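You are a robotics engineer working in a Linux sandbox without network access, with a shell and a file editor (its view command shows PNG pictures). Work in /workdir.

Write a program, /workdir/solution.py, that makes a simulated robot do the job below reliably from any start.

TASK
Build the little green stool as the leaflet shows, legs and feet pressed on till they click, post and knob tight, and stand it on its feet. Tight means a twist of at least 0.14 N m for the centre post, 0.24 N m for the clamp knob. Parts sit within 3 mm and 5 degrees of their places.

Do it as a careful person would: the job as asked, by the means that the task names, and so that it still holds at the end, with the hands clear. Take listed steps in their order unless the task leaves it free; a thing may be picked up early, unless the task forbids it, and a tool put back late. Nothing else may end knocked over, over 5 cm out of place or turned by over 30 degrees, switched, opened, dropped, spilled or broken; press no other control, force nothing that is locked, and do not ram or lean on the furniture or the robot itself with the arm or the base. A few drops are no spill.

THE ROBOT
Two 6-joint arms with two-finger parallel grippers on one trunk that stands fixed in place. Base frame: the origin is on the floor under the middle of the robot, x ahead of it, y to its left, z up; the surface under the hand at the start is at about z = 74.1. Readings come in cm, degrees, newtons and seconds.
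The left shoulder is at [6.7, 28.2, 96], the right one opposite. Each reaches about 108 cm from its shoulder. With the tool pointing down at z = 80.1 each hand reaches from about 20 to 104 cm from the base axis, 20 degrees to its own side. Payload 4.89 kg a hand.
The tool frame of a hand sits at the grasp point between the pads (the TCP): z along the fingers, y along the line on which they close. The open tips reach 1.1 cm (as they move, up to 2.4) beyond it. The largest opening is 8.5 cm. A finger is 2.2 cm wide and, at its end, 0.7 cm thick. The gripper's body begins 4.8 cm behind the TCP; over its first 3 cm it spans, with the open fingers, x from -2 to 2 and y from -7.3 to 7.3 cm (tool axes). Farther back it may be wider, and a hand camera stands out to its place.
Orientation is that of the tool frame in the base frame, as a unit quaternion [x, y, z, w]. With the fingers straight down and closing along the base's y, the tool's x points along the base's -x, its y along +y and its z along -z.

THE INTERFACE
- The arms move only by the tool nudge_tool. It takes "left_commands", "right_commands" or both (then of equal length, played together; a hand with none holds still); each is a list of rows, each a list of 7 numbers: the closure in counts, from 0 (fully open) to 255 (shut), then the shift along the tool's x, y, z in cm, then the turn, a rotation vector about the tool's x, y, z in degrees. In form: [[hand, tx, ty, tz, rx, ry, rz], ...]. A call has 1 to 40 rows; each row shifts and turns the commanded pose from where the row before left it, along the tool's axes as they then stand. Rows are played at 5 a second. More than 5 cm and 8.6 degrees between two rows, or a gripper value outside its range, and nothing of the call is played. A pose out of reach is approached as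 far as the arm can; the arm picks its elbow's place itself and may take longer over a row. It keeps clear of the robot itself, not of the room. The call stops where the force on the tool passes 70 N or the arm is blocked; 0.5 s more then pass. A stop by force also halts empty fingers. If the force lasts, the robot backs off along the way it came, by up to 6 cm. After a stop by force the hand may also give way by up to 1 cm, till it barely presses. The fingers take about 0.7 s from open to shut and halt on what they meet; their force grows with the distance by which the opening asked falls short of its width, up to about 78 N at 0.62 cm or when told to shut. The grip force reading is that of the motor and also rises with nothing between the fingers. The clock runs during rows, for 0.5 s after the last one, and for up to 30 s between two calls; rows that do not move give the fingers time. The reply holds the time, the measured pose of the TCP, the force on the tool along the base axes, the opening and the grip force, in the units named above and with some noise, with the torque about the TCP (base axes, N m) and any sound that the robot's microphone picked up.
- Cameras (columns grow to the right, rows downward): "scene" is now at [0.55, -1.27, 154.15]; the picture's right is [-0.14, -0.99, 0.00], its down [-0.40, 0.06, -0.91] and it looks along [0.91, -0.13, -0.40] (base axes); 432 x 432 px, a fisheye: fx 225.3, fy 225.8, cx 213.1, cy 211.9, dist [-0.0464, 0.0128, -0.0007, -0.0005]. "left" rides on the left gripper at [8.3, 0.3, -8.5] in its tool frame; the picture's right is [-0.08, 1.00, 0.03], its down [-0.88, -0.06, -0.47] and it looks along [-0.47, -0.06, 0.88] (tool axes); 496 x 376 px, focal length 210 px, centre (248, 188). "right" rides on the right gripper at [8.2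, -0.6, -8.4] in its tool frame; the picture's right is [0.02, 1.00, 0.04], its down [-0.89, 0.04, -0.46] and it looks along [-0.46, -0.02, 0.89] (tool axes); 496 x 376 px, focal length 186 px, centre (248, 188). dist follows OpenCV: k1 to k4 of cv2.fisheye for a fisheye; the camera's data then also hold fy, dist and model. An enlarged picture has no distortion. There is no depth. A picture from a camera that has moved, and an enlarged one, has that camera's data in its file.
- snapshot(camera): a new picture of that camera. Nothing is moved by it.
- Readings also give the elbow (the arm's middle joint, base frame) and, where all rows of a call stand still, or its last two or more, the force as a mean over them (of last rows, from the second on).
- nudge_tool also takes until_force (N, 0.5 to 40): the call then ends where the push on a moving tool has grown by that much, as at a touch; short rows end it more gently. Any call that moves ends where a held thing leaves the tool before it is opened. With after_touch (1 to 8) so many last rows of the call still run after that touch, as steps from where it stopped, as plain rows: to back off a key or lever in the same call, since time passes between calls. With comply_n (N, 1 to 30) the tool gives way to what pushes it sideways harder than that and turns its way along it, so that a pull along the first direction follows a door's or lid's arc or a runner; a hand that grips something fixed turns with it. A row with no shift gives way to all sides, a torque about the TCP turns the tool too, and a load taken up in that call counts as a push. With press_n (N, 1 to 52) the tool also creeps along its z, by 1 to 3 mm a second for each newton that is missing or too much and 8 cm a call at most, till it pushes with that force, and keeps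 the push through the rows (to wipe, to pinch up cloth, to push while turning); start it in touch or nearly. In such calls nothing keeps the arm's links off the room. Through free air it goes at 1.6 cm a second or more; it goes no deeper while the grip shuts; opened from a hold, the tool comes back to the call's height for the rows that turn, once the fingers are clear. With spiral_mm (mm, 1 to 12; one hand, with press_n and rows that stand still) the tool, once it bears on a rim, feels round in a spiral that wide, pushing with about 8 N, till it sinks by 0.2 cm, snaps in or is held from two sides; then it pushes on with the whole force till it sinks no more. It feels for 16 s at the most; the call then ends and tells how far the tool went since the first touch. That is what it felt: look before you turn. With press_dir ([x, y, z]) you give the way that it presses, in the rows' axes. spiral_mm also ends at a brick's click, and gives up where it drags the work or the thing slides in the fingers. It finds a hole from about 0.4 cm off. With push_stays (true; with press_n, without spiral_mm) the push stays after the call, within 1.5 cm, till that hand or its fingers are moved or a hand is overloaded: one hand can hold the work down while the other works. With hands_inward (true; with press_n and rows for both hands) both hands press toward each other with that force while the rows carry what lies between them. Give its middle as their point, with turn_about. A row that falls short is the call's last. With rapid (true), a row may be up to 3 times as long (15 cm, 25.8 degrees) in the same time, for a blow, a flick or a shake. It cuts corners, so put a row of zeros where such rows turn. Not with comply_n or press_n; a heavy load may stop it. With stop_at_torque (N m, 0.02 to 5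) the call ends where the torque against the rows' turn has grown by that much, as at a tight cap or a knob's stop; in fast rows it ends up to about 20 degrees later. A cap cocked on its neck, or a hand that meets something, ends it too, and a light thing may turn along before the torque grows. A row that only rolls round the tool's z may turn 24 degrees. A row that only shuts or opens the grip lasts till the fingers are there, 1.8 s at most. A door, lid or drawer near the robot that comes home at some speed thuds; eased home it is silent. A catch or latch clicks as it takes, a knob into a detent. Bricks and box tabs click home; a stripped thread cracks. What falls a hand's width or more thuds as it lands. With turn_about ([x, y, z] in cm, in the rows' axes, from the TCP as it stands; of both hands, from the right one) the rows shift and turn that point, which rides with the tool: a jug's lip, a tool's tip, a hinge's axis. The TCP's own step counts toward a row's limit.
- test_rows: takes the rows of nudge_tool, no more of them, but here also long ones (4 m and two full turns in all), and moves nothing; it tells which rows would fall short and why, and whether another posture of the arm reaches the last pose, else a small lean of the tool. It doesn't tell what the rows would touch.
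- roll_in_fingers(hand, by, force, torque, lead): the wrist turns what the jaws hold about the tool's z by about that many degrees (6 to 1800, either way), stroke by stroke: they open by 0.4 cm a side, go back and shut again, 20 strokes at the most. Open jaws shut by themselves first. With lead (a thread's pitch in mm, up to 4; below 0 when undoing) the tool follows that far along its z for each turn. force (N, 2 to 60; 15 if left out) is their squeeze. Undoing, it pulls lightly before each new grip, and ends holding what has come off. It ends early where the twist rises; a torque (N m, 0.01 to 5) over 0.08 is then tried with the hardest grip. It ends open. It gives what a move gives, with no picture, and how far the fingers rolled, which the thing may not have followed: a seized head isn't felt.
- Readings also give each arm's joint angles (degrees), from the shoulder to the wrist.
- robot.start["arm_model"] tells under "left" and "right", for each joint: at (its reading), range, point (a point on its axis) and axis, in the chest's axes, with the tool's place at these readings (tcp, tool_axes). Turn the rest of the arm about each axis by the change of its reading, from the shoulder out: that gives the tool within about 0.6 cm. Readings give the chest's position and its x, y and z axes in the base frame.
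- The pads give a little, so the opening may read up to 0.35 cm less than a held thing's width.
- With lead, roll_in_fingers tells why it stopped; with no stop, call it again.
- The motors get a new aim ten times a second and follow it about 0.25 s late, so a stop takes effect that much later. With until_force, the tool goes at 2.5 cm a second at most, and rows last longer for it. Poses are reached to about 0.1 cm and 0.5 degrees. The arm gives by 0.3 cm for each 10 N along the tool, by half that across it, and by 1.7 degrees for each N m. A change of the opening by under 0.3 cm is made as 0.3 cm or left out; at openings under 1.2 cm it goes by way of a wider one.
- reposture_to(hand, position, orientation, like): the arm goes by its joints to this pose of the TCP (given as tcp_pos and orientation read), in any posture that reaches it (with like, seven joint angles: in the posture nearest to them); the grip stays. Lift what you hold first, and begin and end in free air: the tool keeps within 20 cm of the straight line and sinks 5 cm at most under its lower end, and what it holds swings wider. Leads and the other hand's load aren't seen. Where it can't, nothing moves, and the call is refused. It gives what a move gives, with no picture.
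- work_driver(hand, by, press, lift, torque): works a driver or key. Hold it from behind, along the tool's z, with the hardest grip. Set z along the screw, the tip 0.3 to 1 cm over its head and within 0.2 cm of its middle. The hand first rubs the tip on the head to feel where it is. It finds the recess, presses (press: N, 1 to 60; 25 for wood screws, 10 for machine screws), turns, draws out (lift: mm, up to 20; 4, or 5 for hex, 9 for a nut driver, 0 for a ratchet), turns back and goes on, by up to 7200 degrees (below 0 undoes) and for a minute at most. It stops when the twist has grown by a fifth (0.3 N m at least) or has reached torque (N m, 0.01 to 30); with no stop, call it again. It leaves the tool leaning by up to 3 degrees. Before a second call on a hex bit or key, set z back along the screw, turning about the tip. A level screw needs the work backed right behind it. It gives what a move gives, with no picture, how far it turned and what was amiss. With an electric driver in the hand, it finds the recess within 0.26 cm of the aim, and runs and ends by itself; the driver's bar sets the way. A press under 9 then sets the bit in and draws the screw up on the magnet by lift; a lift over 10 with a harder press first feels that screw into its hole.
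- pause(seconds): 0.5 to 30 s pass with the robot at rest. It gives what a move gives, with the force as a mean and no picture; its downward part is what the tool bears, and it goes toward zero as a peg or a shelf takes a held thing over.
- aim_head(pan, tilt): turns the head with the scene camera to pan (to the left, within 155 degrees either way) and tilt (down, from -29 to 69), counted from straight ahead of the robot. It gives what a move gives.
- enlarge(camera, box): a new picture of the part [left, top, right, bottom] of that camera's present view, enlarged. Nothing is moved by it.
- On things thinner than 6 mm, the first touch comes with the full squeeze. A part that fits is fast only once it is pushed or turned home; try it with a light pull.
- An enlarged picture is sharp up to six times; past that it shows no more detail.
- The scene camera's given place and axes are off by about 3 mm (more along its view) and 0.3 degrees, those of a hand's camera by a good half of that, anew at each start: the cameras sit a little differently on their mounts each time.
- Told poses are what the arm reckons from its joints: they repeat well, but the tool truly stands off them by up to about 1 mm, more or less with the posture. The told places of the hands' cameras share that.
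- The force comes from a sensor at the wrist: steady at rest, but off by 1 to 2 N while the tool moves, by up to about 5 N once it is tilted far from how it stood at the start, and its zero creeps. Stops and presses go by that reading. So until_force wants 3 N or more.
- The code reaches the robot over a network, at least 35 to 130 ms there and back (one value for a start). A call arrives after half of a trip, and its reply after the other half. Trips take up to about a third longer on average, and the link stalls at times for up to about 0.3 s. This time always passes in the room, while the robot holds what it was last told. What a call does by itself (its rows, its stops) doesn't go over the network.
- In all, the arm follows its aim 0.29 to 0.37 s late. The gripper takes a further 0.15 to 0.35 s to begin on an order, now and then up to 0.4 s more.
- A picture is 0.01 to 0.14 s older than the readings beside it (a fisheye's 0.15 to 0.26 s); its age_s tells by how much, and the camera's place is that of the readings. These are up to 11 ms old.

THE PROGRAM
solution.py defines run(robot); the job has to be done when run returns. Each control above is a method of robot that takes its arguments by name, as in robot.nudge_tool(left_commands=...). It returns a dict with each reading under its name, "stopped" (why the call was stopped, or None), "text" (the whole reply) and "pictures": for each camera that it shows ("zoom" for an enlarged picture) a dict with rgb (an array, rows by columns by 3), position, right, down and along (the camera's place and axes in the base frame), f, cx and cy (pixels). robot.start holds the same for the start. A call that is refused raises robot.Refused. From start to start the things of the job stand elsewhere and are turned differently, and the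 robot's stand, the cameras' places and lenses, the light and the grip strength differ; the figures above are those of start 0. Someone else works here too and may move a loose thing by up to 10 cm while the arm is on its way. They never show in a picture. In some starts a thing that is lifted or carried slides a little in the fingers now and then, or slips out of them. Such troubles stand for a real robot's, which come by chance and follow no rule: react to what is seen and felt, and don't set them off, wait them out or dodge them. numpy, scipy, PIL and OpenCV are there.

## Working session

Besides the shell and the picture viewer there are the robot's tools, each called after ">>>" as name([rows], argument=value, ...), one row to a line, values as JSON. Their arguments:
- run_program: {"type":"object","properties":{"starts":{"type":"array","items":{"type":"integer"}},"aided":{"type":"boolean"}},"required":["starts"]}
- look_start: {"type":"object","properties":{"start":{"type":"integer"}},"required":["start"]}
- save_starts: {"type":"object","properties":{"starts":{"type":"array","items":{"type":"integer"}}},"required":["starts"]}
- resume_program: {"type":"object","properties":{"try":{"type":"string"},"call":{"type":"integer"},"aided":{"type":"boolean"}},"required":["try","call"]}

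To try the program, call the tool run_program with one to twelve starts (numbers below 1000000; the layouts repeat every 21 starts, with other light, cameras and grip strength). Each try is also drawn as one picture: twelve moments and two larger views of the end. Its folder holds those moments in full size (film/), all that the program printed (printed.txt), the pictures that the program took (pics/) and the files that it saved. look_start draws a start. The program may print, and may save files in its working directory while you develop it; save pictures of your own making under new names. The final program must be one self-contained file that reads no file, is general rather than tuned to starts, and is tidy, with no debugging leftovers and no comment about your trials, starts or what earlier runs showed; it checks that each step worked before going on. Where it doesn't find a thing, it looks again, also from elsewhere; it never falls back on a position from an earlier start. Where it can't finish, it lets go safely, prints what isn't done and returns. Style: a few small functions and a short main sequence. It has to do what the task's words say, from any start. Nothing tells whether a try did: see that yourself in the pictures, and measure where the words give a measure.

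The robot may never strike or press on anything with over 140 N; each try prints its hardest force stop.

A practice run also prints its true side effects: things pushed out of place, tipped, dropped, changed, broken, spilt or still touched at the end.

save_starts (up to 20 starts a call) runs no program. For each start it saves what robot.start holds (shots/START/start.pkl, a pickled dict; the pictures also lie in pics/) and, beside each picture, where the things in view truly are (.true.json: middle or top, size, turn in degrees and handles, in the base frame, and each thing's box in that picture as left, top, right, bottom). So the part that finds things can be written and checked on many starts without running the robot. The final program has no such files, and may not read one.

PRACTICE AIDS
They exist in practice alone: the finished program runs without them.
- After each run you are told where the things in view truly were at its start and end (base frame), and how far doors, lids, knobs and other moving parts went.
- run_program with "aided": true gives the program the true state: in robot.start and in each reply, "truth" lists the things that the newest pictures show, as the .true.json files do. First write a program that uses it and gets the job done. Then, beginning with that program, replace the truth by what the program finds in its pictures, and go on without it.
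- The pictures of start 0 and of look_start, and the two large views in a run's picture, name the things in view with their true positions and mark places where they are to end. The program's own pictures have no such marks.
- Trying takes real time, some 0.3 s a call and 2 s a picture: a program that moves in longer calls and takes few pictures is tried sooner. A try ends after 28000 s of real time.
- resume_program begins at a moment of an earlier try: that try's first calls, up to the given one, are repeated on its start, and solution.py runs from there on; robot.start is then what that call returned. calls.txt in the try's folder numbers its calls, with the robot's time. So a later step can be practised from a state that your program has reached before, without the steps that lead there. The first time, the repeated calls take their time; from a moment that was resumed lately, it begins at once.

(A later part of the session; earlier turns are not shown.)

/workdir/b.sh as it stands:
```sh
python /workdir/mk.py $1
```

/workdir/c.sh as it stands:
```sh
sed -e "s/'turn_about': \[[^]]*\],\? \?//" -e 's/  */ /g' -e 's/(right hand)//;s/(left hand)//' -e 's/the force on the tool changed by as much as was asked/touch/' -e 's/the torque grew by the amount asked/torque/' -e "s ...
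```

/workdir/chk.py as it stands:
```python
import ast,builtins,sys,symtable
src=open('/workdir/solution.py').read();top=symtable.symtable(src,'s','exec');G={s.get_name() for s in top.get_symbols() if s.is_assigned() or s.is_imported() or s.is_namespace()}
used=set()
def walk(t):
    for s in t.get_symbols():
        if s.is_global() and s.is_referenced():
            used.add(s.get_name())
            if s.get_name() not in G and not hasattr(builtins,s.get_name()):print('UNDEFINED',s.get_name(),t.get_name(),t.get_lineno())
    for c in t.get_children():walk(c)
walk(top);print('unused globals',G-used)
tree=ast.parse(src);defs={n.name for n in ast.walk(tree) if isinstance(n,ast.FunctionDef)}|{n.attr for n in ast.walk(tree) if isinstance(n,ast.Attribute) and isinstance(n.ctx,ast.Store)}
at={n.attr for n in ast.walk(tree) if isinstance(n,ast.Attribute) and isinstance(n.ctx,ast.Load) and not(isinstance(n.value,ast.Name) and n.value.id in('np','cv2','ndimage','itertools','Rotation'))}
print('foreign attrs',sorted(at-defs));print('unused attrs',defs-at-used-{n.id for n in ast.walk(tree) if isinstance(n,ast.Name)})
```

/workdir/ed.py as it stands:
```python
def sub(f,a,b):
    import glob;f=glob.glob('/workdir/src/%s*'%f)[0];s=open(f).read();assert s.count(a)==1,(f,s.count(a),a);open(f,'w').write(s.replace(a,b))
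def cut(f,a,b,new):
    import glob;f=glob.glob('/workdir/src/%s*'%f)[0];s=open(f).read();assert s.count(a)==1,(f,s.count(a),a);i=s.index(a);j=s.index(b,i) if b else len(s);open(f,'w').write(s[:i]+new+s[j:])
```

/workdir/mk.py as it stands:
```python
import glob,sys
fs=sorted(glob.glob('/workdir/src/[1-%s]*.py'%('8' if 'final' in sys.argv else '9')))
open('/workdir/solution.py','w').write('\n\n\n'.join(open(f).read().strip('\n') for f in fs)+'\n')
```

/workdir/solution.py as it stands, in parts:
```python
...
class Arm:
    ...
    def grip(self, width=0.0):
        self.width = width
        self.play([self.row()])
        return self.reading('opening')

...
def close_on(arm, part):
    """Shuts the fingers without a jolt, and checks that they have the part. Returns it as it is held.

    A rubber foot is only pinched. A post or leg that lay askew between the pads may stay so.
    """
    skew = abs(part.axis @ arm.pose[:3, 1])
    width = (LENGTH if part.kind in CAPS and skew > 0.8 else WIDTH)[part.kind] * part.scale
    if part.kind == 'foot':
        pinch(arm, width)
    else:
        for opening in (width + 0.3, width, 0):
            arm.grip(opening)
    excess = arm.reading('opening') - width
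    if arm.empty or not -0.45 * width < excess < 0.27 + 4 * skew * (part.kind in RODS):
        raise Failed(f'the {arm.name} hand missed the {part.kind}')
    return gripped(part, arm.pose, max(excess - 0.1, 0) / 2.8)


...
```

>>> run_program(starts=[125,126,127,128,129,130,131,132,133,134,135,136])

```text
start 125: the program ran to its end; ended at 1055 s after 614 calls; force stops 0; side effects: none; picture: runs/058_start125/film.png
truly, at the start (base frame, cm): stool seat middle [84.0, 0.8, 75.6], turned 13.0 degrees; cross brace middle [92.2, -37.6, 75.4], turned -98.0 degrees; centre post middle [65.1, 30.3, 75.9], turned 57.0 degrees; stool leg middle [66.4, 24.6, 81.7], turned -148.0 degrees; stool leg middle [63.5, 36.3, 75.3], turned -156.0 degrees; stool leg middle [92.6, 35.2, 75.3], turned -92.0 degrees; stool leg middle [92.2, 22.2, 75.3], turned -123.0 degrees; clamp knob middle [67.0, -26.4, 75.5], turned -11.0 degrees; rubber foot middle [62.1, 16.4, 75.6], turned -161.0 degrees; rubber foot middle [66.9, -42.1, 75.6], turned 173.0 degrees; rubber foot middle [73.4, -45.8, 75.6], turned -26.0 degrees; rubber foot middle [71.2, -37.8, 75.6], turned 102.0 degrees; stool leg insert middle [73.2, 25.7, 75.3], turned -74.0 degrees; stool brace insert middle [79.0, -36.0, 74.4], turned -79.0 degrees
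truly, at the end (base frame, cm): stool seat middle [76.0, -3.7, 87.6], turned -3.0 degrees; cross brace middle [76.0, -3.6, 80.1], turned -3.0 degrees; stool leg middle [67.2, -9.1, 81.7], turned -5.0 degrees; stool leg middle [84.8, 1.8, 81.7], turned -120.0 degrees; stool leg middle [84.1, -10.1, 81.7], turned -64.0 degrees; stool leg middle [67.9, 2.8, 81.7], turned 114.0 degrees; rubber foot middle [67.2, -9.1, 74.8], turned -8.0 degrees; rubber foot middle [84.1, -10.1, 74.8], turned -144.0 degrees; rubber foot middle [67.9, 2.8, 74.8], turned -147.0 degrees; rubber foot middle [84.8, 1.8, 74.8], turned -175.0 degrees
Mishap: the left hand missed the post.
The stool is built and stands on its feet.

start 126: the program ran to its end; ended at 1044 s after 608 calls; force stops 0; side effects: none; picture: runs/058_start126/film.png
truly, at the start (base frame, cm): stool seat middle [76.5, -11.6, 75.9], turned -103.0 degrees; cross brace middle [76.2, -54.3, 75.8], turned -158.0 degrees; centre post middle [68.3, 19.7, 76.1], turned 19.0 degrees; stool leg middle [74.5, 31.6, 75.9], turned 139.0 degrees; stool leg middle [75.8, 13.9, 82.1], turned -60.0 degrees; stool leg middle [87.5, 30.8, 75.6], turned 179.0 degrees; stool leg middle [93.7, 18.8, 75.6], turned 81.0 degrees; clamp knob middle [63.4, 10.4, 75.8], turned -104.0 degrees; rubber foot middle [66.3, -30.0, 76.0], turned -119.0 degrees; rubber foot middle [61.8, -45.1, 76.0], turned 179.0 degrees; rubber foot middle [69.6, -35.3, 76.0], turned -117.0 degrees; rubber foot middle [74.2, -36.0, 76.0], turned 69.0 degrees; stool brace insert middle [76.8, -40.9, 74.8], turned -106.0 degrees; stool leg insert middle [76.1, 18.7, 75.6], turned -99.0 degrees
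truly, at the end (base frame, cm): stool seat middle [77.9, -12.3, 87.9], turned 172.0 degrees; cross brace middle [77.9, -12.3, 80.5], turned 172.0 degrees; stool leg middle [70.3, -5.2, 82.0], turned 70.0 degrees; stool leg middle [87.1, -7.6, 82.0], turned 51.0 degrees; stool leg middle [68.6, -17.0, 82.0], turned 82.0 degrees; stool leg middle [85.5, -19.4, 82.0], turned -122.0 degrees; rubber foot middle [87.1, -7.6, 75.2], turned 110.0 degrees; rubber foot middle [70.3, -5.2, 75.2], turned -7.0 degrees; rubber foot middle [68.6, -17.0, 75.2], turned -56.0 degrees; rubber foot middle [85.5, -19.4, 75.2], turned 147.0 degrees
Mishap: the right hand missed the post.
The stool is built and stands on its feet.

start 127: the program ran to its end; ended at 1139 s after 642 calls; force stops 0; side effects: none; picture: runs/058_start127/film.png
truly, at the start (base frame, cm): stool seat middle [82.2, -6.9, 76.0], turned -79.0 degrees; cross brace middle [92.9, -42.0, 75.9], turned 1.0 degrees; centre post middle [81.4, 5.9, 75.5], turned 100.0 degrees; stool leg middle [71.0, 25.9, 76.5], turned -47.0 degrees; stool leg middle [71.1, 18.6, 76.5], turned -34.0 degrees; stool leg middle [94.9, 44.9, 75.7], turned -123.0 degrees; stool leg middle [99.0, 30.8, 75.7], turned -103.0 degrees; clamp knob middle [73.6, -46.5, 75.9], turned -44.0 degrees; rubber foot middle [75.5, 15.7, 76.1], turned 19.0 degrees; rubber foot middle [70.0, -35.3, 76.0], turned 121.0 degrees; rubber foot middle [95.7, -25.0, 75.3], turned -21.0 degrees; rubber foot middle [65.4, -46.3, 75.9], turned 44.0 degrees; stool brace insert middle [79.6, -37.1, 74.8], turned -86.0 degrees; stool leg insert middle [81.0, 21.1, 75.7], turned -77.0 degrees
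truly, at the end (base frame, cm): stool seat middle [82.7, -7.5, 87.9], turned 170.0 degrees; cross brace middle [82.7, -7.5, 80.5], turned -10.0 degrees; stool leg middle [92.0, -3.1, 82.1], turned -96.0 degrees; stool leg middle [75.4, -0.2, 82.1], turned 68.0 degrees; stool leg middle [73.4, -11.9, 82.1], turned 107.0 degrees; stool leg middle [90.0, -14.8, 82.1], turned -104.0 degrees; rubber foot middle [90.0, -14.8, 75.3], turned -31.0 degrees; rubber foot middle [92.0, -3.1, 75.3], turned 128.0 degrees; rubber foot middle [73.4, -11.9, 75.3], turned -154.0 degrees; rubber foot middle [75.4, -0.2, 75.3], turned 111.0 degrees
The stool is built and stands on its feet.

start 128: the program ran to its end; ended at 1133 s after 651 calls; force stops 0; side effects: none; picture: runs/058_start128/film.png
truly, at the start (base frame, cm): stool seat middle [84.1, -4.3, 76.5], turned -1.0 degrees; cross brace middle [83.5, -41.7, 76.5], turned -100.0 degrees; centre post middle [65.2, 11.1, 76.0], turned 80.0 degrees; stool leg middle [78.0, 27.3, 76.9], turned 3.0 degrees; stool leg middle [68.1, 30.7, 76.8], turned 125.0 degrees; stool leg middle [95.2, 41.6, 76.2], turned 69.0 degrees; stool leg middle [99.8, 16.7, 76.2], turned 13.0 degrees; clamp knob middle [75.1, 22.2, 76.3], turned -128.0 degrees; rubber foot middle [64.9, -30.4, 76.5], turned -117.0 degrees; rubber foot middle [65.8, -50.8, 76.5], turned 146.0 degrees; rubber foot middle [65.8, -36.0, 76.5], turned -129.0 degrees; rubber foot middle [62.8, -45.9, 76.5], turned -4.0 degrees; stool leg insert middle [82.3, 20.0, 76.2], turned -93.0 degrees; stool brace insert middle [76.2, -40.2, 75.3], turned -94.0 degrees
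truly, at the end (base frame, cm): stool seat middle [79.3, -7.1, 88.4], turned -22.0 degrees; cross brace middle [79.3, -7.1, 81.0], turned -22.0 degrees; stool leg middle [89.3, -4.7, 82.5], turned -71.0 degrees; stool leg middle [84.9, -15.7, 82.5], turned -108.0 degrees; stool leg middle [69.2, -9.4, 82.5], turned 28.0 degrees; stool leg middle [73.7, 1.6, 82.5], turned -26.0 degrees; rubber foot middle [73.7, 1.6, 75.8], turned -9.0 degrees; rubber foot middle [89.3, -4.7, 75.8], turned 107.0 degrees; rubber foot middle [69.2, -9.4, 75.8], turned -158.0 degrees; rubber foot middle [84.9, -15.7, 75.8], turned -3.0 degrees
Mishap: the seat slipped out of the right hand.
Mishap: the left hand missed the leg.
Mishap: the left hand missed the leg.
The stool is built and stands on its feet.

start 129: the program ran to its end; ended at 1129 s after 604 calls; force stops 0; side effects: none; picture: runs/058_start129/film.png
truly, at the start (base frame, cm): stool seat middle [87.1, -12.2, 75.5], turned -43.0 degrees; cross brace middle [90.3, -47.7, 75.7], turned 39.0 degrees; centre post middle [75.6, -0.5, 75.0], turned 136.0 degrees; stool leg middle [84.5, 38.0, 75.2], turned -86.0 degrees; stool leg middle [77.4, 18.1, 76.0], turned -3.0 degrees; stool leg middle [106.2, 12.6, 75.2], turned -154.0 degrees; stool leg middle [91.8, 13.1, 81.6], turned 3.0 degrees; clamp knob middle [70.6, 21.6, 75.4], turned -114.0 degrees; rubber foot middle [75.0, -31.8, 75.6], turned 76.0 degrees; rubber foot middle [67.5, -46.1, 75.6], turned 119.0 degrees; rubber foot middle [75.8, -39.1, 75.6], turned -105.0 degrees; rubber foot middle [69.0, -35.4, 75.6], turned -78.0 degrees; stool brace insert middle [81.7, -39.8, 74.4], turned -107.0 degrees; stool leg insert middle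 [82.8, 17.2, 75.2], turned -85.0 degrees
truly, at the end (base frame, cm): stool seat middle [86.2, -10.1, 87.4], turned 148.0 degrees; cross brace middle [86.2, -10.1, 80.0], turned 148.0 degrees; stool leg middle [76.0, -10.8, 81.6], turned 175.0 degrees; stool leg middle [90.3, -19.6, 81.6], turned 153.0 degrees; stool leg middle [96.5, -9.5, 81.6], turned -70.0 degrees; stool leg middle [82.2, -0.6, 81.6], turned 146.0 degrees; rubber foot middle [82.2, -0.6, 74.8], turned -27.0 degrees; rubber foot middle [76.0, -10.8, 74.8], turned 94.0 degrees; rubber foot middle [96.5, -9.5, 74.8], turned -9.0 degrees; rubber foot middle [90.3, -19.6, 74.8], turned 61.0 degrees
The stool is built and stands on its feet.

start 130: the program ran to its end; ended at 1125 s after 623 calls; force stops 0; side effects: none; picture: runs/058_start130/film.png
truly, at the start (base frame, cm): stool seat middle [87.9, -1.7, 74.9], turned 101.0 degrees; cross brace middle [92.9, -39.6, 74.9], turned 70.0 degrees; centre post middle [65.0, 6.2, 74.4], turned -108.0 degrees; stool leg middle [66.5, 37.6, 74.9], turned 146.0 degrees; stool leg middle [64.7, 19.8, 75.3], turned 72.0 degrees; stool leg middle [99.1, 20.9, 74.6], turned 4.0 degrees; stool leg middle [94.6, 27.3, 74.6], turned 2.0 degrees; clamp knob middle [74.9, -47.0, 74.8], turned 22.0 degrees; rubber foot middle [75.5, -24.8, 75.0], turned 55.0 degrees; rubber foot middle [72.7, -34.2, 75.0], turned 11.0 degrees; rubber foot middle [72.2, -29.9, 75.0], turned -76.0 degrees; rubber foot middle [69.0, 24.0, 74.9], turned 127.0 degrees; stool leg insert middle [77.9, 26.2, 74.6], turned -83.0 degrees; stool brace insert middle [83.2, -35.4, 73.8], turned -87.0 degrees
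truly, at the end (base frame, cm): stool seat middle [82.0, -4.7, 86.8], turned 19.0 degrees; cross brace middle [82.0, -4.7, 79.4], turned 19.0 degrees; stool leg middle [72.2, -1.8, 80.9], turned 112.0 degrees; stool leg middle [88.1, 3.7, 80.9], turned -83.0 degrees; stool leg middle [76.0, -13.0, 80.9], turned 24.0 degrees; rubber foot middle [72.2, -1.8, 74.2], turned 131.0 degrees; rubber foot middle [76.0, -13.0, 74.2], turned -85.0 degrees; rubber foot middle [88.1, 3.7, 74.2], turned -123.0 degrees
Mishap: the seat slipped out of the right hand.
The stool is built and stands on its feet.

start 131: the program ran to its end; ended at 1152 s after 647 calls; force stops 0; side effects: none; picture: runs/058_start131/film.png
truly, at the start (base frame, cm): stool seat middle [83.2, 1.4, 75.5], turned 103.0 degrees; cross brace middle [85.8, -33.6, 75.6], turned 112.0 degrees; centre post middle [72.1, 33.9, 75.8], turned -3.0 degrees; stool leg middle [68.5, 26.0, 76.0], turned -51.0 degrees; stool leg middle [77.5, 48.9, 75.3], turned 92.0 degrees; stool leg middle [100.0, 31.7, 75.3], turned -156.0 degrees; stool leg middle [99.0, 50.1, 75.3], turned 45.0 degrees; clamp knob middle [71.0, -28.0, 75.5], turned -139.0 degrees; rubber foot middle [70.0, -20.6, 75.6], turned -100.0 degrees; rubber foot middle [71.5, -40.4, 75.6], turned 17.0 degrees; rubber foot middle [75.4, 18.3, 75.6], turned -162.0 degrees; rubber foot middle [73.1, -33.4, 75.6], turned 121.0 degrees; stool leg insert middle [78.9, 28.0, 75.3], turned -78.0 degrees; stool brace insert middle [80.2, -30.1, 74.5], turned -78.0 degrees
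truly, at the end (base frame, cm): stool seat middle [79.0, 0.5, 87.2], turned 172.0 degrees; cross brace middle [79.1, 0.5, 80.0], turned -8.0 degrees; stool leg middle [88.0, 5.1, 81.5], turned -102.0 degrees; stool leg middle [71.6, 7.4, 81.5], turned 159.0 degrees; stool leg middle [70.0, -4.1, 81.5], turned -27.0 degrees; rubber foot middle [71.6, 7.4, 74.8], turned -73.0 degrees; rubber foot middle [70.0, -4.1, 74.8], turned 49.0 degrees; rubber foot middle [88.0, 5.1, 74.8], turned -178.0 degrees
Mishap: the fingers met something beside the post.
The stool is built and stands on its feet.

start 132: the program ran to its end; ended at 1140 s after 643 calls; force stops 0; side effects: none; picture: runs/058_start132/film.png
truly, at the start (base frame, cm): stool seat middle [83.6, -10.6, 76.5], turned -177.0 degrees; cross brace middle [94.7, -35.4, 76.6], turned -141.0 degrees; centre post middle [76.8, 22.3, 76.7], turned 52.0 degrees; stool leg middle [73.4, 30.0, 76.9], turned -85.0 degrees; stool leg middle [77.9, 5.6, 76.2], turned -95.0 degrees; stool leg middle [103.7, 19.2, 76.4], turned -48.0 degrees; stool leg middle [102.0, 13.8, 76.4], turned 90.0 degrees; clamp knob middle [75.4, -46.7, 76.4], turned 3.0 degrees; rubber foot middle [74.7, -31.2, 76.6], turned 132.0 degrees; rubber foot middle [71.5, 15.2, 76.5], turned 128.0 degrees; rubber foot middle [67.8, -29.3, 75.7], turned 73.0 degrees; rubber foot middle [70.7, -38.4, 76.2], turned 5.0 degrees; stool leg insert middle [84.7, 20.2, 76.2], turned -96.0 degrees; stool brace insert middle [85.5, -38.4, 75.4], turned -91.0 degrees
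truly, at the end (base frame, cm): stool seat middle [82.7, -9.3, 88.5], turned 169.0 degrees; cross brace middle [82.7, -9.4, 81.0], turned 169.0 degrees; stool leg middle [89.9, -16.8, 82.6], turned 179.0 degrees; stool leg middle [92.2, -5.1, 82.6], turned 113.0 degrees; stool leg middle [75.5, -1.8, 82.6], turned -51.0 degrees; stool leg middle [73.3, -13.6, 82.6], turned 168.0 degrees; rubber foot middle [73.3, -13.6, 75.7], turned -63.0 degrees; rubber foot middle [92.2, -5.1, 75.7], turned -156.0 degrees; rubber foot middle [75.5, -1.8, 75.7], turned 94.0 degrees; rubber foot middle [89.9, -16.8, 75.7], turned -130.0 degrees
Mishap: the right hand missed the foot.
The stool is built and stands on its feet.

start 133: the program ran to its end; ended at 1036 s after 593 calls; force stops 0; side effects: none; picture: runs/058_start133/film.png
truly, at the start (base frame, cm): stool seat middle [89.9, -11.7, 75.8], turned -147.0 degrees; cross brace middle [99.4, -50.8, 75.7], turned -118.0 degrees; centre post middle [66.1, 18.6, 76.0], turned 4.0 degrees; stool leg middle [65.6, 10.1, 75.9], turned -97.0 degrees; stool leg middle [92.5, 3.4, 75.5], turned 101.0 degrees; stool leg middle [93.5, 29.9, 75.5], turned -88.0 degrees; stool leg middle [87.3, 17.2, 81.7], turned 8.0 degrees; clamp knob middle [74.6, -52.7, 75.7], turned -67.0 degrees; rubber foot middle [79.7, -33.2, 75.9], turned 169.0 degrees; rubber foot middle [69.1, 7.3, 75.8], turned -18.0 degrees; rubber foot middle [78.0, -40.8, 75.9], turned -70.0 degrees; rubber foot middle [74.7, -46.5, 75.9], turned 102.0 degrees; stool brace insert middle [88.9, -46.3, 74.7], turned -105.0 degrees; stool leg insert middle [77.8, 18.4, 75.5], turned -69.0 degrees
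truly, at the end (base frame, cm): stool seat middle [85.4, -13.1, 87.3], turned -24.0 degrees; cross brace middle [85.4, -13.0, 80.1], turned 156.0 degrees; stool leg middle [80.2, -4.5, 81.6], turned 118.0 degrees; stool leg middle [95.2, -11.1, 81.6], turned -28.0 degrees; stool leg middle [90.5, -21.7, 81.6], turned -99.0 degrees; stool leg middle [75.6, -15.1, 81.6], turned -154.0 degrees; rubber foot middle [75.6, -15.1, 75.1], turned 3.0 degrees; rubber foot middle [80.2, -4.5, 75.1], turned -164.0 degrees; rubber foot middle [95.2, -11.1, 75.1], turned 76.0 degrees; rubber foot middle [90.5, -21.7, 75.1], turned -166.0 degrees
The stool is built and stands on its feet.

start 134: the program ran to its end; ended at 1058 s after 631 calls; force stops 0; side effects: none; picture: runs/058_start134/film.png
truly, at the start (base frame, cm): stool seat middle [85.9, 3.4, 75.2], turned 12.0 degrees; cross brace middle [94.7, -25.8, 75.4], turned 107.0 degrees; centre post middle [74.2, 33.3, 75.4], turned 59.0 degrees; stool leg middle [70.9, 39.5, 74.9], turned -144.0 degrees; stool leg middle [85.7, 22.3, 81.1], turned 115.0 degrees; stool leg middle [99.0, 31.3, 74.9], turned -78.0 degrees; stool leg middle [102.2, 40.8, 74.9], turned -74.0 degrees; clamp knob middle [76.1, -21.0, 75.1], turned -162.0 degrees; rubber foot middle [81.1, -28.6, 75.3], turned -168.0 degrees; rubber foot middle [82.6, -41.7, 75.3], turned 56.0 degrees; rubber foot middle [80.5, -33.9, 75.3], turned 124.0 degrees; rubber foot middle [75.8, 17.5, 75.2], turned -66.0 degrees; stool brace insert middle [90.4, -27.2, 74.1], turned -73.0 degrees; stool leg insert middle [83.9, 26.6, 74.9], turned -73.0 degrees
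truly, at the end (base frame, cm): stool seat middle [81.8, 1.0, 86.7], turned -176.0 degrees; cross brace middle [81.8, 0.9, 79.5], turned -176.0 degrees; stool leg middle [74.1, -5.4, 81.0], turned 69.0 degrees; stool leg middle [89.5, 7.3, 81.0], turned -63.0 degrees; stool leg middle [73.3, 6.1, 81.0], turned -164.0 degrees; rubber foot middle [73.3, 6.1, 74.5], turned -108.0 degrees; rubber foot middle [89.5, 7.3, 74.5], turned 174.0 degrees; rubber foot middle [74.1, -5.4, 74.5], turned -109.0 degrees
Mishap: the leg is no longer where it was seen.
The stool is built and stands on its feet.

start 135: the program ran to its end; ended at 1033 s after 591 calls; force stops 0; side effects: none; picture: runs/058_start135/film.png
truly, at the start (base frame, cm): stool seat middle [81.9, -23.1, 76.2], turned -168.0 degrees; cross brace middle [83.4, -60.8, 76.3], turned -93.0 degrees; centre post middle [66.3, 17.1, 76.5], turned 40.0 degrees; stool leg middle [69.5, -3.3, 76.7], turned 167.0 degrees; stool leg middle [90.9, 0.0, 76.7], turned 130.0 degrees; stool leg middle [93.5, 10.2, 81.6], turned -3.0 degrees; stool leg middle [93.6, 17.6, 76.0], turned -57.0 degrees; clamp knob middle [65.1, -45.0, 76.1], turned -144.0 degrees; rubber foot middle [71.4, -39.1, 76.3], turned 93.0 degrees; rubber foot middle [60.1, -57.9, 76.3], turned -43.0 degrees; rubber foot middle [70.0, 7.3, 76.3], turned -24.0 degrees; rubber foot middle [57.8, -52.7, 76.0], turned 41.0 degrees; stool leg insert middle [76.9, 8.1, 76.0], turned -88.0 degrees; stool brace insert middle [74.7, -51.8, 75.1], turned -109.0 degrees
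truly, at the end (base frame, cm): stool seat middle [77.7, -20.2, 88.2], turned 171.0 degrees; cross brace middle [77.7, -20.2, 80.8], turned -9.0 degrees; stool leg middle [86.9, -15.6, 82.3], turned -155.0 degrees; stool leg middle [68.5, -24.8, 82.3], turned 130.0 degrees; stool leg middle [70.2, -13.1, 82.3], turned 36.0 degrees; rubber foot middle [85.1, -27.3, 75.5], turned -165.0 degrees; rubber foot middle [70.2, -13.1, 75.5], turned -130.0 degrees; rubber foot middle [68.5, -24.8, 75.5], turned 151.0 degrees; rubber foot middle [86.9, -15.6, 75.5], turned 166.0 degrees
The stool is built and stands on its feet.

start 136: the program ran to its end; ended at 1029 s after 583 calls; force stops 0; side effects: none; picture: runs/058_start136/film.png
truly, at the start (base frame, cm): stool seat middle [79.5, -22.9, 76.6], turned -165.0 degrees; cross brace middle [78.5, -57.7, 76.8], turned -121.0 degrees; centre post middle [73.7, 4.8, 76.8], turned 6.0 degrees; stool leg middle [74.0, 14.6, 82.6], turned -177.0 degrees; stool leg middle [93.9, -8.3, 76.3], turned -78.0 degrees; stool leg middle [88.5, 29.8, 76.3], turned 89.0 degrees; stool leg middle [101.7, 8.9, 76.3], turned -158.0 degrees; clamp knob middle [64.2, -2.1, 75.7], turned 28.0 degrees; rubber foot middle [66.8, -43.5, 76.7], turned 92.0 degrees; rubber foot middle [58.5, -61.9, 76.7], turned -55.0 degrees; rubber foot middle [59.2, -52.4, 76.7], turned 27.0 degrees; rubber foot middle [61.6, -41.1, 76.7], turned -45.0 degrees; stool brace insert middle [70.9, -55.1, 75.6], turned -107.0 degrees; stool leg insert middle [80.7, 6.9, 76.3], turned -88.0 degrees
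truly, at the end (base frame, cm): stool seat middle [77.7, -20.3, 88.2], turned 174.0 degrees; cross brace middle [77.6, -20.3, 81.0], turned 174.0 degrees; stool leg middle [69.0, -25.2, 82.5], turned 80.0 degrees; stool leg middle [70.1, -13.8, 82.5], turned 21.0 degrees; stool leg middle [86.4, -15.4, 82.5], turned 133.0 degrees; rubber foot middle [69.0, -25.2, 75.9], turned 148.0 degrees; rubber foot middle [86.4, -15.4, 75.9], turned 74.0 degrees; rubber foot middle [70.1, -13.8, 75.9], turned 125.0 degrees
The stool is built and stands on its feet.
```

```bash
cd /workdir && for n in 125 126 128 130 132; do echo == $n; grep -B12 -E "Mishap: the (.* missed|seat slipped)" runs/058_start$n/log.txt | grep -E "GRASP|[LR]1 |FAILED|Mishap|until_force|quarter" | awk '/GRASP|quarter/{b=""} {b=b"\n"$0} /Mishap/{print b;b=""}' | sh c.sh 105 | grep .; done
```

```text
== 125
GRASP left post [60.6 24.06 76.49] [ 0.21 -0.07 -0.97] w6.0 held [1.13 0. 1.8 ]
 #64 t127 {until_force: 5} L10 [60.5, 23.97, 76.64] F[-1.2, -2.1, 0.3] Mz-0.01 op6.08/0 q7=-48 stopped in
 #65 t128 L1 [60.49, 24.1, 76.78] F[-0.9, 0.2, 3.4] Mz-0.03 op2.88/0 q7=-49
 #66 t129 L1 [60.46, 24.1, 76.81] F[-2.7, 0.0, 5.9] Mz-0.06 op2.6/1 q7=-49
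 #67 t131 L1 [60.47, 24.02, 77.02] F[-2.9, -1.1, 8.0] Mz-0.01 op0.0/71 q7=-49
PRINT Mishap: the left hand missed the post.
== 126
 #78 t134 {until_force: 8} R12 [80.15, 11.06, 97.46] F[0.1, -0.9, -1.5] Mz0.03 op4.39/0 q7=24
 #79 t136 R1 [80.15, 11.02, 97.44] F[0.1, -2.0, -2.0] Mz0.04 op2.88/1 q7=24
 #80 t137 R1 [80.17, 10.99, 97.42] F[-0.5, -2.1, -1.3] Mz0.0 op2.88/14 q7=24
 #81 t138 R1 [80.17, 10.97, 97.41] F[-0.3, -1.2, -1.0] Mz0.02 op2.88/64 q7=24
PRINT Mishap: the right hand missed the post.
== 128
GRASP right seat [ 75.52 -10.18 79.31] [ 0. 0. -1.] w5.8 held [-10.46 0. 4.73]
 #48 t85 {until_force: 5} R10 [75.59, -10.19, 79.39] F[0.1, 0.3, 0.9] Mz-0.02 op5.93/0 q7=-20
 #49 t86 R1 [75.58, -10.19, 79.4] F[0.3, -0.1, 0.7] Mz-0.02 op4.39/0 q7=-20
 #50 t88 R1 [75.58, -10.19, 79.4] F[0.2, 0.2, 0.6] Mz-0.01 op4.11/0 q7=-20
 #51 t89 R1 [75.57, -10.21, 79.41] F[0.2, -1.1, 1.2] Mz0.01 op4.03/66 q7=-20
 #53 FAILED [48.08, 33.08, 119.99] 8.53 0.1 [66.74, -14.77, 85.88] 0.0 37.4
PRINT Mishap: the seat slipped out of the right hand.
GRASP left leg [99.54 17.2 77.65] [ 0.21 -0.28 -0.94] w4.8 held [ 6.81 -0. 4.21]
 #286 t488 {until_force: 5} L10 [99.55, 17.15, 77.62] F[-0.2, 0.7, 0.2] Mz0.02 op4.84/0 q7=110
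 #287 t489 L1 [99.55, 17.15, 77.6] F[-0.3, 0.5, 0.2] Mz0.03 op3.35/0 q7=110
 #288 t490 L1 [99.54, 17.16, 77.61] F[-0.8, 0.4, 0.1] Mz0.01 op3.17/61 q7=110
 #289 t491 L1 [99.54, 17.16, 77.61] F[-0.4, 0.7, 0.0] Mz0.02 op3.41/2 q7=110 stopped in row 1 : the held 
PRINT Mishap: the left hand missed the leg.
GRASP left leg [99.61 17.11 77.73] [ 0.21 -0.28 -0.94] w4.8 held [ 6.81 -0. 4.21]
 #305 t522 {until_force: 5} L10 [99.62, 17.1, 77.76] F[-0.8, 0.6, -0.1] Mz0.05 op4.84/0 q7=109
 #306 t523 L1 [99.63, 17.11, 77.74] F[-0.3, 0.7, 0.1] Mz0.03 op3.33/0 q7=109
 #307 t525 L1 [99.6, 17.11, 77.75] F[-0.4, 0.5, 0.5] Mz0.0 op3.17/62 q7=109
 #308 t525 L1 [99.6, 17.12, 77.74] F[-0.3, 0.7, -0.1] Mz0.01 op3.33/1 q7=109 stopped in row 1 : the held 
PRINT Mishap: the left hand missed the leg.
== 130
GRASP right seat [ 83.67 -11.17 77.75] [ 0. 0. -1.] w5.8 held [-7.38 7.38 4.72]
 #48 t87 {until_force: 5} R10 [83.71, -11.12, 77.72] F[-0.6, 0.1, 0.0] Mz0.03 op5.85/0 q7=-8
 #49 t89 R1 [83.69, -11.13, 77.78] F[-0.4, 0.4, 1.5] Mz0.01 op4.45/0 q7=-8
 #50 t90 R1 [83.69, -11.14, 77.79] F[-0.4, -0.6, 2.8] Mz0.01 op4.12/0 q7=-7
 #51 t92 R1 [83.69, -11.14, 77.85] F[-0.4, -0.7, 3.3] Mz0.08 op4.03/61 q7=-8
 #53 FAILED [48.07, 33.14, 119.98] 8.51 0.1 [75.11, -14.7, 84.37] 0.0 32.5
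PRINT Mishap: the seat slipped out of the right hand.
== 132
 #482 t879 {until_force: 5} R10 [67.85, -29.14, 77.35] F[-0.5, 1.1, -0.4] Mz0.02 op5.21/0 q7=0
 #483 t880 R1 [67.85, -29.14, 77.35] F[-0.8, 0.9, -0.3] Mz0.02 op3.6/0 q7=0
 #484 t881 R1 [67.85, -29.14, 77.35] F[-0.9, 1.0, -0.3] Mz0.02 op3.07/0 q7=0
 #485 t882 R1 [67.85, -29.14, 77.35] F[-0.8, 1.0, -0.6] Mz0.02 op3.07/0 q7=0
 #486 t884 R1 [67.85, -29.14, 77.35] F[-0.6, 1.1, -0.2] Mz0.02 op2.79/0 q7=0
 #487 t884 R1 [67.85, -29.14, 77.35] F[-0.9, 0.8, -0.3] Mz0.02 op2.79/0 q7=0
 #488 t885 R1 [67.85, -29.14, 77.35] F[-0.8, 1.2, -0.2] Mz0.02 op2.76/0 q7=0
 #489 t886 R1 [67.85, -29.14, 77.35] F[-0.8, 0.8, -0.1] Mz0.01 op2.76/0 q7=0
 #490 t887 R1 [67.85, -29.14, 77.35] F[-0.9, 0.9, -0.5] Mz0.02 op2.76/0 q7=0
 #491 t888 R1 [67.85, -29.14, 77.35] F[-1.0, 1.3, -0.4] Mz0.02 op2.76/0 q7=0
 #492 t889 R1 [67.85, -29.14, 77.35] F[-0.9, 1.0, -0.3] Mz0.02 op2.76/0 q7=0
 #493 t890 R1 [67.85, -29.14, 77.35] F[-0.8, 1.1, -0.3] Mz0.03 op2.76/0 q7=0
PRINT Mishap: the right hand missed the foot.
```

```bash
cd /workdir && for d in runs/05[135678]_*; do a=$(grep -c "SEEN seat" $d/log.txt); b=$(grep -c "seat slipped" $d/log.txt); [ $a != 0 -o $b != 0 ] && echo -n "${d#runs/}:$a/$b "; done | sed 's/start//g'; echo; for n in 128 130; do grep -B4 -A16 "seat slipped" runs/058_start$n/log.txt | grep -E "#5[2-5]|heard|^     seat" | sh c.sh 150; done; sed -n 200,314p src/60_planning.py
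```

```text
051_71:2/0 051_72:1/0 051_74:1/0 051_75:1/0 051_76:2/0 051_77:1/0 051_78:1/0 051_79:1/0 051_80:1/0 051_81:1/0 051_82:1/0 053_103:1/0 053_83:1/0 053_84:2/0 053_85:1/0 053_86:1/0 053_88:1/0 053_89:1/0 053_90:1/0 053_91:1/0 053_92:1/0 053_96:2/0 055_100:1/0 055_84:1/0 055_85:1/0 055_87:3/0 055_91:1/0 055_93:1/0 055_94:1/0 055_95:1/0 055_96:1/0 055_97:1/0 055_98:1/0 055_99:1/0 056_101:1/0 056_102:1/0 056_104:1/0 056_105:1/0 056_106:1/0 056_107:2/0 056_108:2/0 056_109:1/0 056_110:1/0 056_111:1/0 056_112:1/0 056_113:1/0 057_110:1/0 057_114:1/0 057_115:1/0 057_116:1/0 057_117:1/0 057_118:1/0 057_119:1/0 057_120:1/0 057_121:1/0 057_122:1/0 057_123:1/0 057_124:1/0 058_125:1/0 058_126:1/0 058_127:1/0 058_128:2/1 058_129:2/0 058_130:2/1 058_131:1/0 058_132:2/0 058_133:2/0 058_134:1/0 058_135:1/0 058_136:1/0 
 #52 t91 R5 [75.5, -10.26, 83.34] F[-0.3, 0.0, -4.0] Mz-0.02 op4.03/66 q7=-20
 #53 FAILED [48.08, 33.08, 119.99] 8.53 0.1 [66.74, -14.77, 85.88] 0.0 37.4
 #54 t94 R1 [66.74, -14.8, 85.89] F[0.6, -0.2, 0.2] Mz-0.02 op1.79/0 q7=-18
 #55 t95 R4 [66.72, -14.83, 91.93] F[0.2, -0.3, -0.4] Mz-0.01 op1.79/0 q7=-18
 seat [83. -4.67 76.43] ax[0. 0. 1.] q0.84 
 #52 t94 R5 [83.58, -11.18, 81.69] F[-0.3, 0.1, -3.7] Mz-0.02 op4.03/61 q7=-8
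 #53 FAILED [48.07, 33.14, 119.98] 8.51 0.1 [75.11, -14.7, 84.37] 0.0 32.5
 #54 t97 R1 [75.13, -14.71, 84.4] F[-0.1, -0.3, -0.4] Mz0.0 op1.79/0 q7=-9
 #55 t99 R4 [75.06, -14.7, 90.36] F[-0.6, 0.0, -1.4] Mz-0.02 op1.79/0 q7=-9
 seat [87.7 -1.98 74.86] ax[0. 0. 1.] q0.72 
        shape = footprint(part.solids(), part.centre[:2] - 18, (109, 109))
        room = cv2.erode(self.free, np.uint8(shape[::3, ::3]))
        cost = toll + 6 * ramp(room, 6, 0) ** 2 + 0.1 * np.maximum(22 - self.inland, 0) + 1e3 * (room < 1.2)
        chosen = (cost == ndimage.minimum_filter(cost, 3)) | ~(np.indices(cost.shape) % 4).any(0)
        return [(cost[i, j], self.SPOTS[i, j]) for i, j in np.argwhere((cost < 1e3) & chosen)]


def regrasps(part):
    """Poses to take a part up again in, where few will do: the brace by its middle, a lying cap by its closed end."""
    ways = []
    if part.kind == 'brace':
        ways = [part.pose[:3, :3] @ turn(Z, yaw) @ DOWN @ turn(Y, pitch) for yaw in (0, 180) for pitch in (0, 20, -20)]
    elif part.kind in CAPS and not part.upright:
        ways = [frame(-1.15 * part.axis - Z, x) for x in (Z, -Z)]
    return [backed(pose(part.middle, axes), 1.3) for axes in ways]


def choose_spot(arm, held, start, others):
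    """The pose of the tool that sets its load down, as near to upright as can be and in good reach."""
    landing, options, (left, right) = Landing(others), [], arm.rig.arms
    crosswise = 52 < angle(held.axis, -Z) < (149 if held.kind in RODS else 142)
    lying = held.kind != 'brace' and (crosswise or abs(held.axis[1]) > 0.1)
    up = unit(held.axis * held.axis[2] - Z) if lying else -held.axis * np.sign(held.axis[2])
    width = WIDTH[held.kind] + SLACK

    def hindrance(T, back=5):
        sprawl = ramp(abs(arm.posture(T)[1][0, 1]), 58, 90)  # The room beside the table is not known.
        return 10 * sprawl + landing.arm_cost(arm, [moved(T, Z), moved(T, 5 * Z), backed(T, back)], width)

    def surcharge(T):
        return hindrance(T) + min((hindrance(again, 11) for again in regrasps(held.carried(T))), default=0)

    for askew, yaw in itertools.product((0, 0.5, 1.2) if up[2] > -0.9 else (0,), range(0, 360, 10)):
        axes = turn(Z, yaw) @ frame(up - askew * Z, X).T
        part = landing.put(held.carried(pose(axes=axes)), (0, 0))
        shoulders = [(0.4, arm.base)] if held.kind != 'seat' else [(0.25, left.base)] + [
            (0.4, right.base - socket) for socket in SOCKETS @ part.pose[:3, :2].T]
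        toll = sum(weight * np.maximum(landing.distance(shoulder) - 84, 0) for weight, shoulder in shoulders)
        toll += landing.distance(held.carried(start).centre) / 50 + angle(axes[:, 0], start[:3, 0]) / 150
        options += [(cost + 12 * askew, moved(part.pose @ inverse(held.pose), [*spot, 0]))
                    for cost, spot in landing.places(part, toll)]
    return cheapest(options, surcharge, f'set the {held.kind} down')[0]


def choose_meeting(giver, second, seat, others):
    """The giver's pose for a hand-over beside the seat, with both hands leaning inward alike."""
    landing, leaflet = Landing(others), Obstacles([part for part in others if part.kind == 'leaflet'])
    own = frame(Z + second[:3, 2], Z - second[:3, 2])
    middle = pose(axes=frame(-Z, -giver.side * Y) @ own.T) @ pose(-second[:3, 3] / 2)
    away = landing.distance(seat.middle)
    cost = (3 * ramp(away, 23, 12) + 3 * ramp(landing.inland, 22, 6) + 0.5 * ramp(landing.free, 5, 0)
            + (away + landing.distance(giver.pose[:3, 3]) + np.abs(landing.SPOTS[..., 1])) / 80)
    options = [(cost[i, j], moved(middle, [*landing.SPOTS[i, j], landing.height])) for i, j in np.argwhere(cost < 5)]

    def surcharge(T):
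        return sum(leaflet.arm_cost(arm, [moved(grasp, 9 * Z), backed(moved(grasp, 26 * Z), 9)], 5)
                   for arm, grasp in ((giver, T), (giver.other, giver.other.unwound(T @ second))))

    return cheapest(options[::5], surcharge, 'bring the hands together')[0]


def rolling(stool, side):
    """The stool in six stages as it rolls onto its feet, about the two that are not on this side."""
    pivot, axis = stool.point(15.45 * Z - side * (10.05, 7.55, 0)), np.cross(Z, stool.axis)
    return [stool.carried(pose(pivot, turn(axis, a)) @ pose(-pivot)) for a in np.linspace(0, angle(stool.axis, -Z), 6)]


def guiding(rolled, grip):
    """The tool's poses along a roll. From the fourth stage on the stool tips by itself, and the hand turns no more."""
    poses = [stage.pose @ grip for stage in rolled]
    return poses[:4] + [pose(T[:3, 3], poses[3][:3, :3]) for T in poses[4:]]


def stool_grips(stool, side):
    """Poses on the stool in which a hand takes it from this side: by a leg while it is upside down, else by the rim."""
    if stool.upright:
        return [backed(pose(np.array([*socket, 5.9]) * stool.scale, frame(-side - 0.577 * Z, Z)), 1.1)
                for socket in SOCKETS if socket @ side[:2] > 0]
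    rim = (side * (11.4, 8.9, 0) + 1.1 * Z) * stool.scale
    return [pose(rim, turn(Z, slant) @ frame(-side, way * np.cross(side, Z)))
            for slant in (0, 25, -25) for way in (1, -1)]


def choose_quarter_turn(arms, stool, others):
    """How to lay the stool on its side, or to get it from there onto its feet.

    Returns an arm, its grip, and the stages through which it carries the stool and then rolls it.
    """
    landing, options, up, shares = Landing(others), [], stool.pose[2, :3], np.linspace(0, 1, 13)
    sides, tilt = ((Y, -Y), 0.096) if stool.upright else ([np.round(up)], 0.47)

    def course(turning, rolled, shift, lift):
        return ([stage.carried(pose(share * shift + lift * Z)) for share, stage in zip(shares, turning)],
                [stage.carried(pose(shift)) for stage in rolled])

    def surcharge(arm, grip, *plan):
        carried, rolled = course(*plan)
        poses = [stage.pose @ grip for stage in [stool, *carried]] + guiding(rolled, grip)
        cost = landing.arm_cost(arm, [backed(poses[-1], 5), *poses[::-1], backed(poses[0], 5)], 5)
        return cost if cost == np.inf else cost + landing.cost(
            np.insert(np.vstack([body[::5] for stage in carried for body in stage.solids()]), 3, 0.8, axis=1))

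    for side, yaw in itertools.product(sides, range(-150, 151, 30)):
        axis, size = np.cross(side - tilt * Z, up), angle(side - tilt * Z, up)
        axes = [turn(Z, share * yaw) @ stool.pose[:3, :3] @ turn(axis, share * size) for share in shares]
        turning = [landing.put(stool.at(pose(axes=R)), stool.centre[:2]) for R in axes]
        rolled = turning[-1:] if stool.upright else rolling(turning[-1], side)
        holds = list(itertools.product(arms, stool_grips(stool, side), (2, 5)))
        remote = np.minimum(*(landing.distance(arm.base + 7 * rolled[-1].axis) for arm in arms))
        toll = landing.distance(stool.centre) / 15 + 3 * ramp(remote, 80, 95) * stool.upright
        options += [(cost + abs(yaw) / 100 + lift / 2 + angle(grip[:3, 2], -side) / 50, arm, grip, turning, rolled,
                     np.append(spot - rolled[-1].centre[:2], 0), lift)
                    for cost, spot in landing.places(rolled[-1], toll) if cost < 10 for arm, grip, lift in holds]
    arm, grip, *plan = cheapest(options, surcharge, 'turn the stool over')
    return arm, grip, *course(*plan)
```

```bash
cd /workdir && python - <<'E'
from ed import *
sub('80', """            arm.grip(opening)
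    excess""", """            arm.grip(opening)
        if arm.rig.state['stopped']:  # The fingers have rebounded.
            arm.grip()
    excess""")
E
sh b.sh final && python chk.py | head -1; awk 'length>120' solution.py; cp -r src /tmp/src_v13; wc -l solution.py; sed -n 1,80p solution.py; grep -n -i -E "open\(|truth|pickle|print\(|debug|start [0-9]|trial" solution.py; grep -n "#" solution.py | grep -v -e "-----" | cut -c1-160
```

```text
unused globals {'run'}
1831 solution.py
"""Builds the little green stool: post, legs, brace, knob, feet; then stands it up.

Lengths are in cm, angles in degrees, poses are 4 x 4 matrices in the base frame.
Every part's own z points up as it sits on the upside-down seat, from its lower end.
"""
import contextlib
import copy
import itertools

import cv2
import numpy as np
from scipy import ndimage
from scipy.spatial import ConvexHull
from scipy.spatial.transform import Rotation

X, Y, Z = np.eye(3)
DOWN = np.diag([-1.0, 1.0, -1.0])


class Failed(Exception):
    """A step did not work."""


# ---------------------------------------------------------------- geometry

def unit(v):
    return np.asarray(v, float) / (np.linalg.norm(v, axis=-1, keepdims=True) + 1e-12)


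def turn(axis, degrees):
    return Rotation.from_rotvec(unit(axis) * np.radians(degrees)).as_matrix()


def pose(place=(0, 0, 0), axes=np.eye(3)):
    T = np.eye(4)
    T[:3, :3], T[:3, 3] = axes, place
    return T


def frame(z, x):
    """Axes with this z, and with x as near to the given one as can be."""
    z = unit(z)
    y = unit(np.cross(z, x))
    return np.stack([np.cross(y, z), y, z], axis=1)


def moved(T, shift):
    return pose(shift) @ T


def backed(T, distance):
    """The tool's pose, drawn back along its fingers."""
    return T @ pose(-distance * Z)


def placed(T, points):
    return np.asarray(points) @ T[:3, :3].T + T[:3, 3]


def angle(a, b):
    return np.degrees(np.arccos(np.clip(unit(a) @ unit(b), -1, 1)))


def apart(A, B):
    return np.linalg.norm(A[:3, 3] - B[:3, 3])


def heading(v):
    return np.degrees(np.arctan2(v[1], v[0]))


inverse = np.linalg.inv


# ---------------------------------------------------------------- the arms

OPEN = 8.5
STIFFNESS = 19.0
ARM_REACH = 80.5
ROLL_LIMIT = 168.0
622:def footprint(bodies, corner=GRID[0, 0], shape=GRID.shape[:2]):
632:    inside = footprint(part.bodies(), -half * CELL, (2 * half + 1,) * 2)
742:        tops = {part.kind: footprint(part.bodies() if part.kind == 'table' else part.solids()[:1]) for part in known}
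1093:        top = np.pad(footprint(table.bodies())[1:-1, 1:-1], 1)
1094:        bare = top * (1 - footprint([body for part in parts if part is not table for body in part.solids()]))
1107:        shape = footprint(part.solids(), part.centre[:2] - 18, (109, 109))
1812:    print(f'Not done: {undone}.' if undone else 'The stool is built and stands on its feet.')
1829:            print(f'Mishap: {mishap}.')
285:# Weights for log red, green and blue; with them a part stands out from wood and card by about 1.
303:# What a hand has to keep clear of, where that is more than the outline that is seen.
318:# The leaflet's steps: where on the seat the lower ends of the parts belong.
590:# The ways in which each kind may rest: its axes, the height of its middle over the table,
591:# the heights at which its colour shows, and the turns about the vertical to be tried.
617:    if tint is DARK:  # A hole is darker than what is round it, but not always than the table.
693:    if kind == 'leg' and part.upright:  # Its lower end may be sunk in a hole.
912:# For a grip from above: the heights of the fingertips and of the grip's middle on the part.
992:    if kind in CAPS + RODS:  # For tight spots: barely open, and also end to end.
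1133:        sprawl = ramp(abs(arm.posture(T)[1][0, 1]), 58, 90)  # The room beside the table is not known.
1228:BERTH = 11  # A thing may have been moved by nearly this much since it was seen.
1396:            view.lenient = load.kind == 'post'  # It is no longer white in the fingers' shade.
1443:        if arm.rig.state['stopped']:  # The fingers have rebounded.
1575:# How far above its place a part first meets what it goes onto, and the twist that makes it tight (N m).
1750:    if kind == 'foot':  # Its ends look much alike: one that won't go on may be upside down.
1772:    for T, opening in zip(poses[4:], (6.6, OPEN)):  # The rim would jam between the fingers as it comes level.
```

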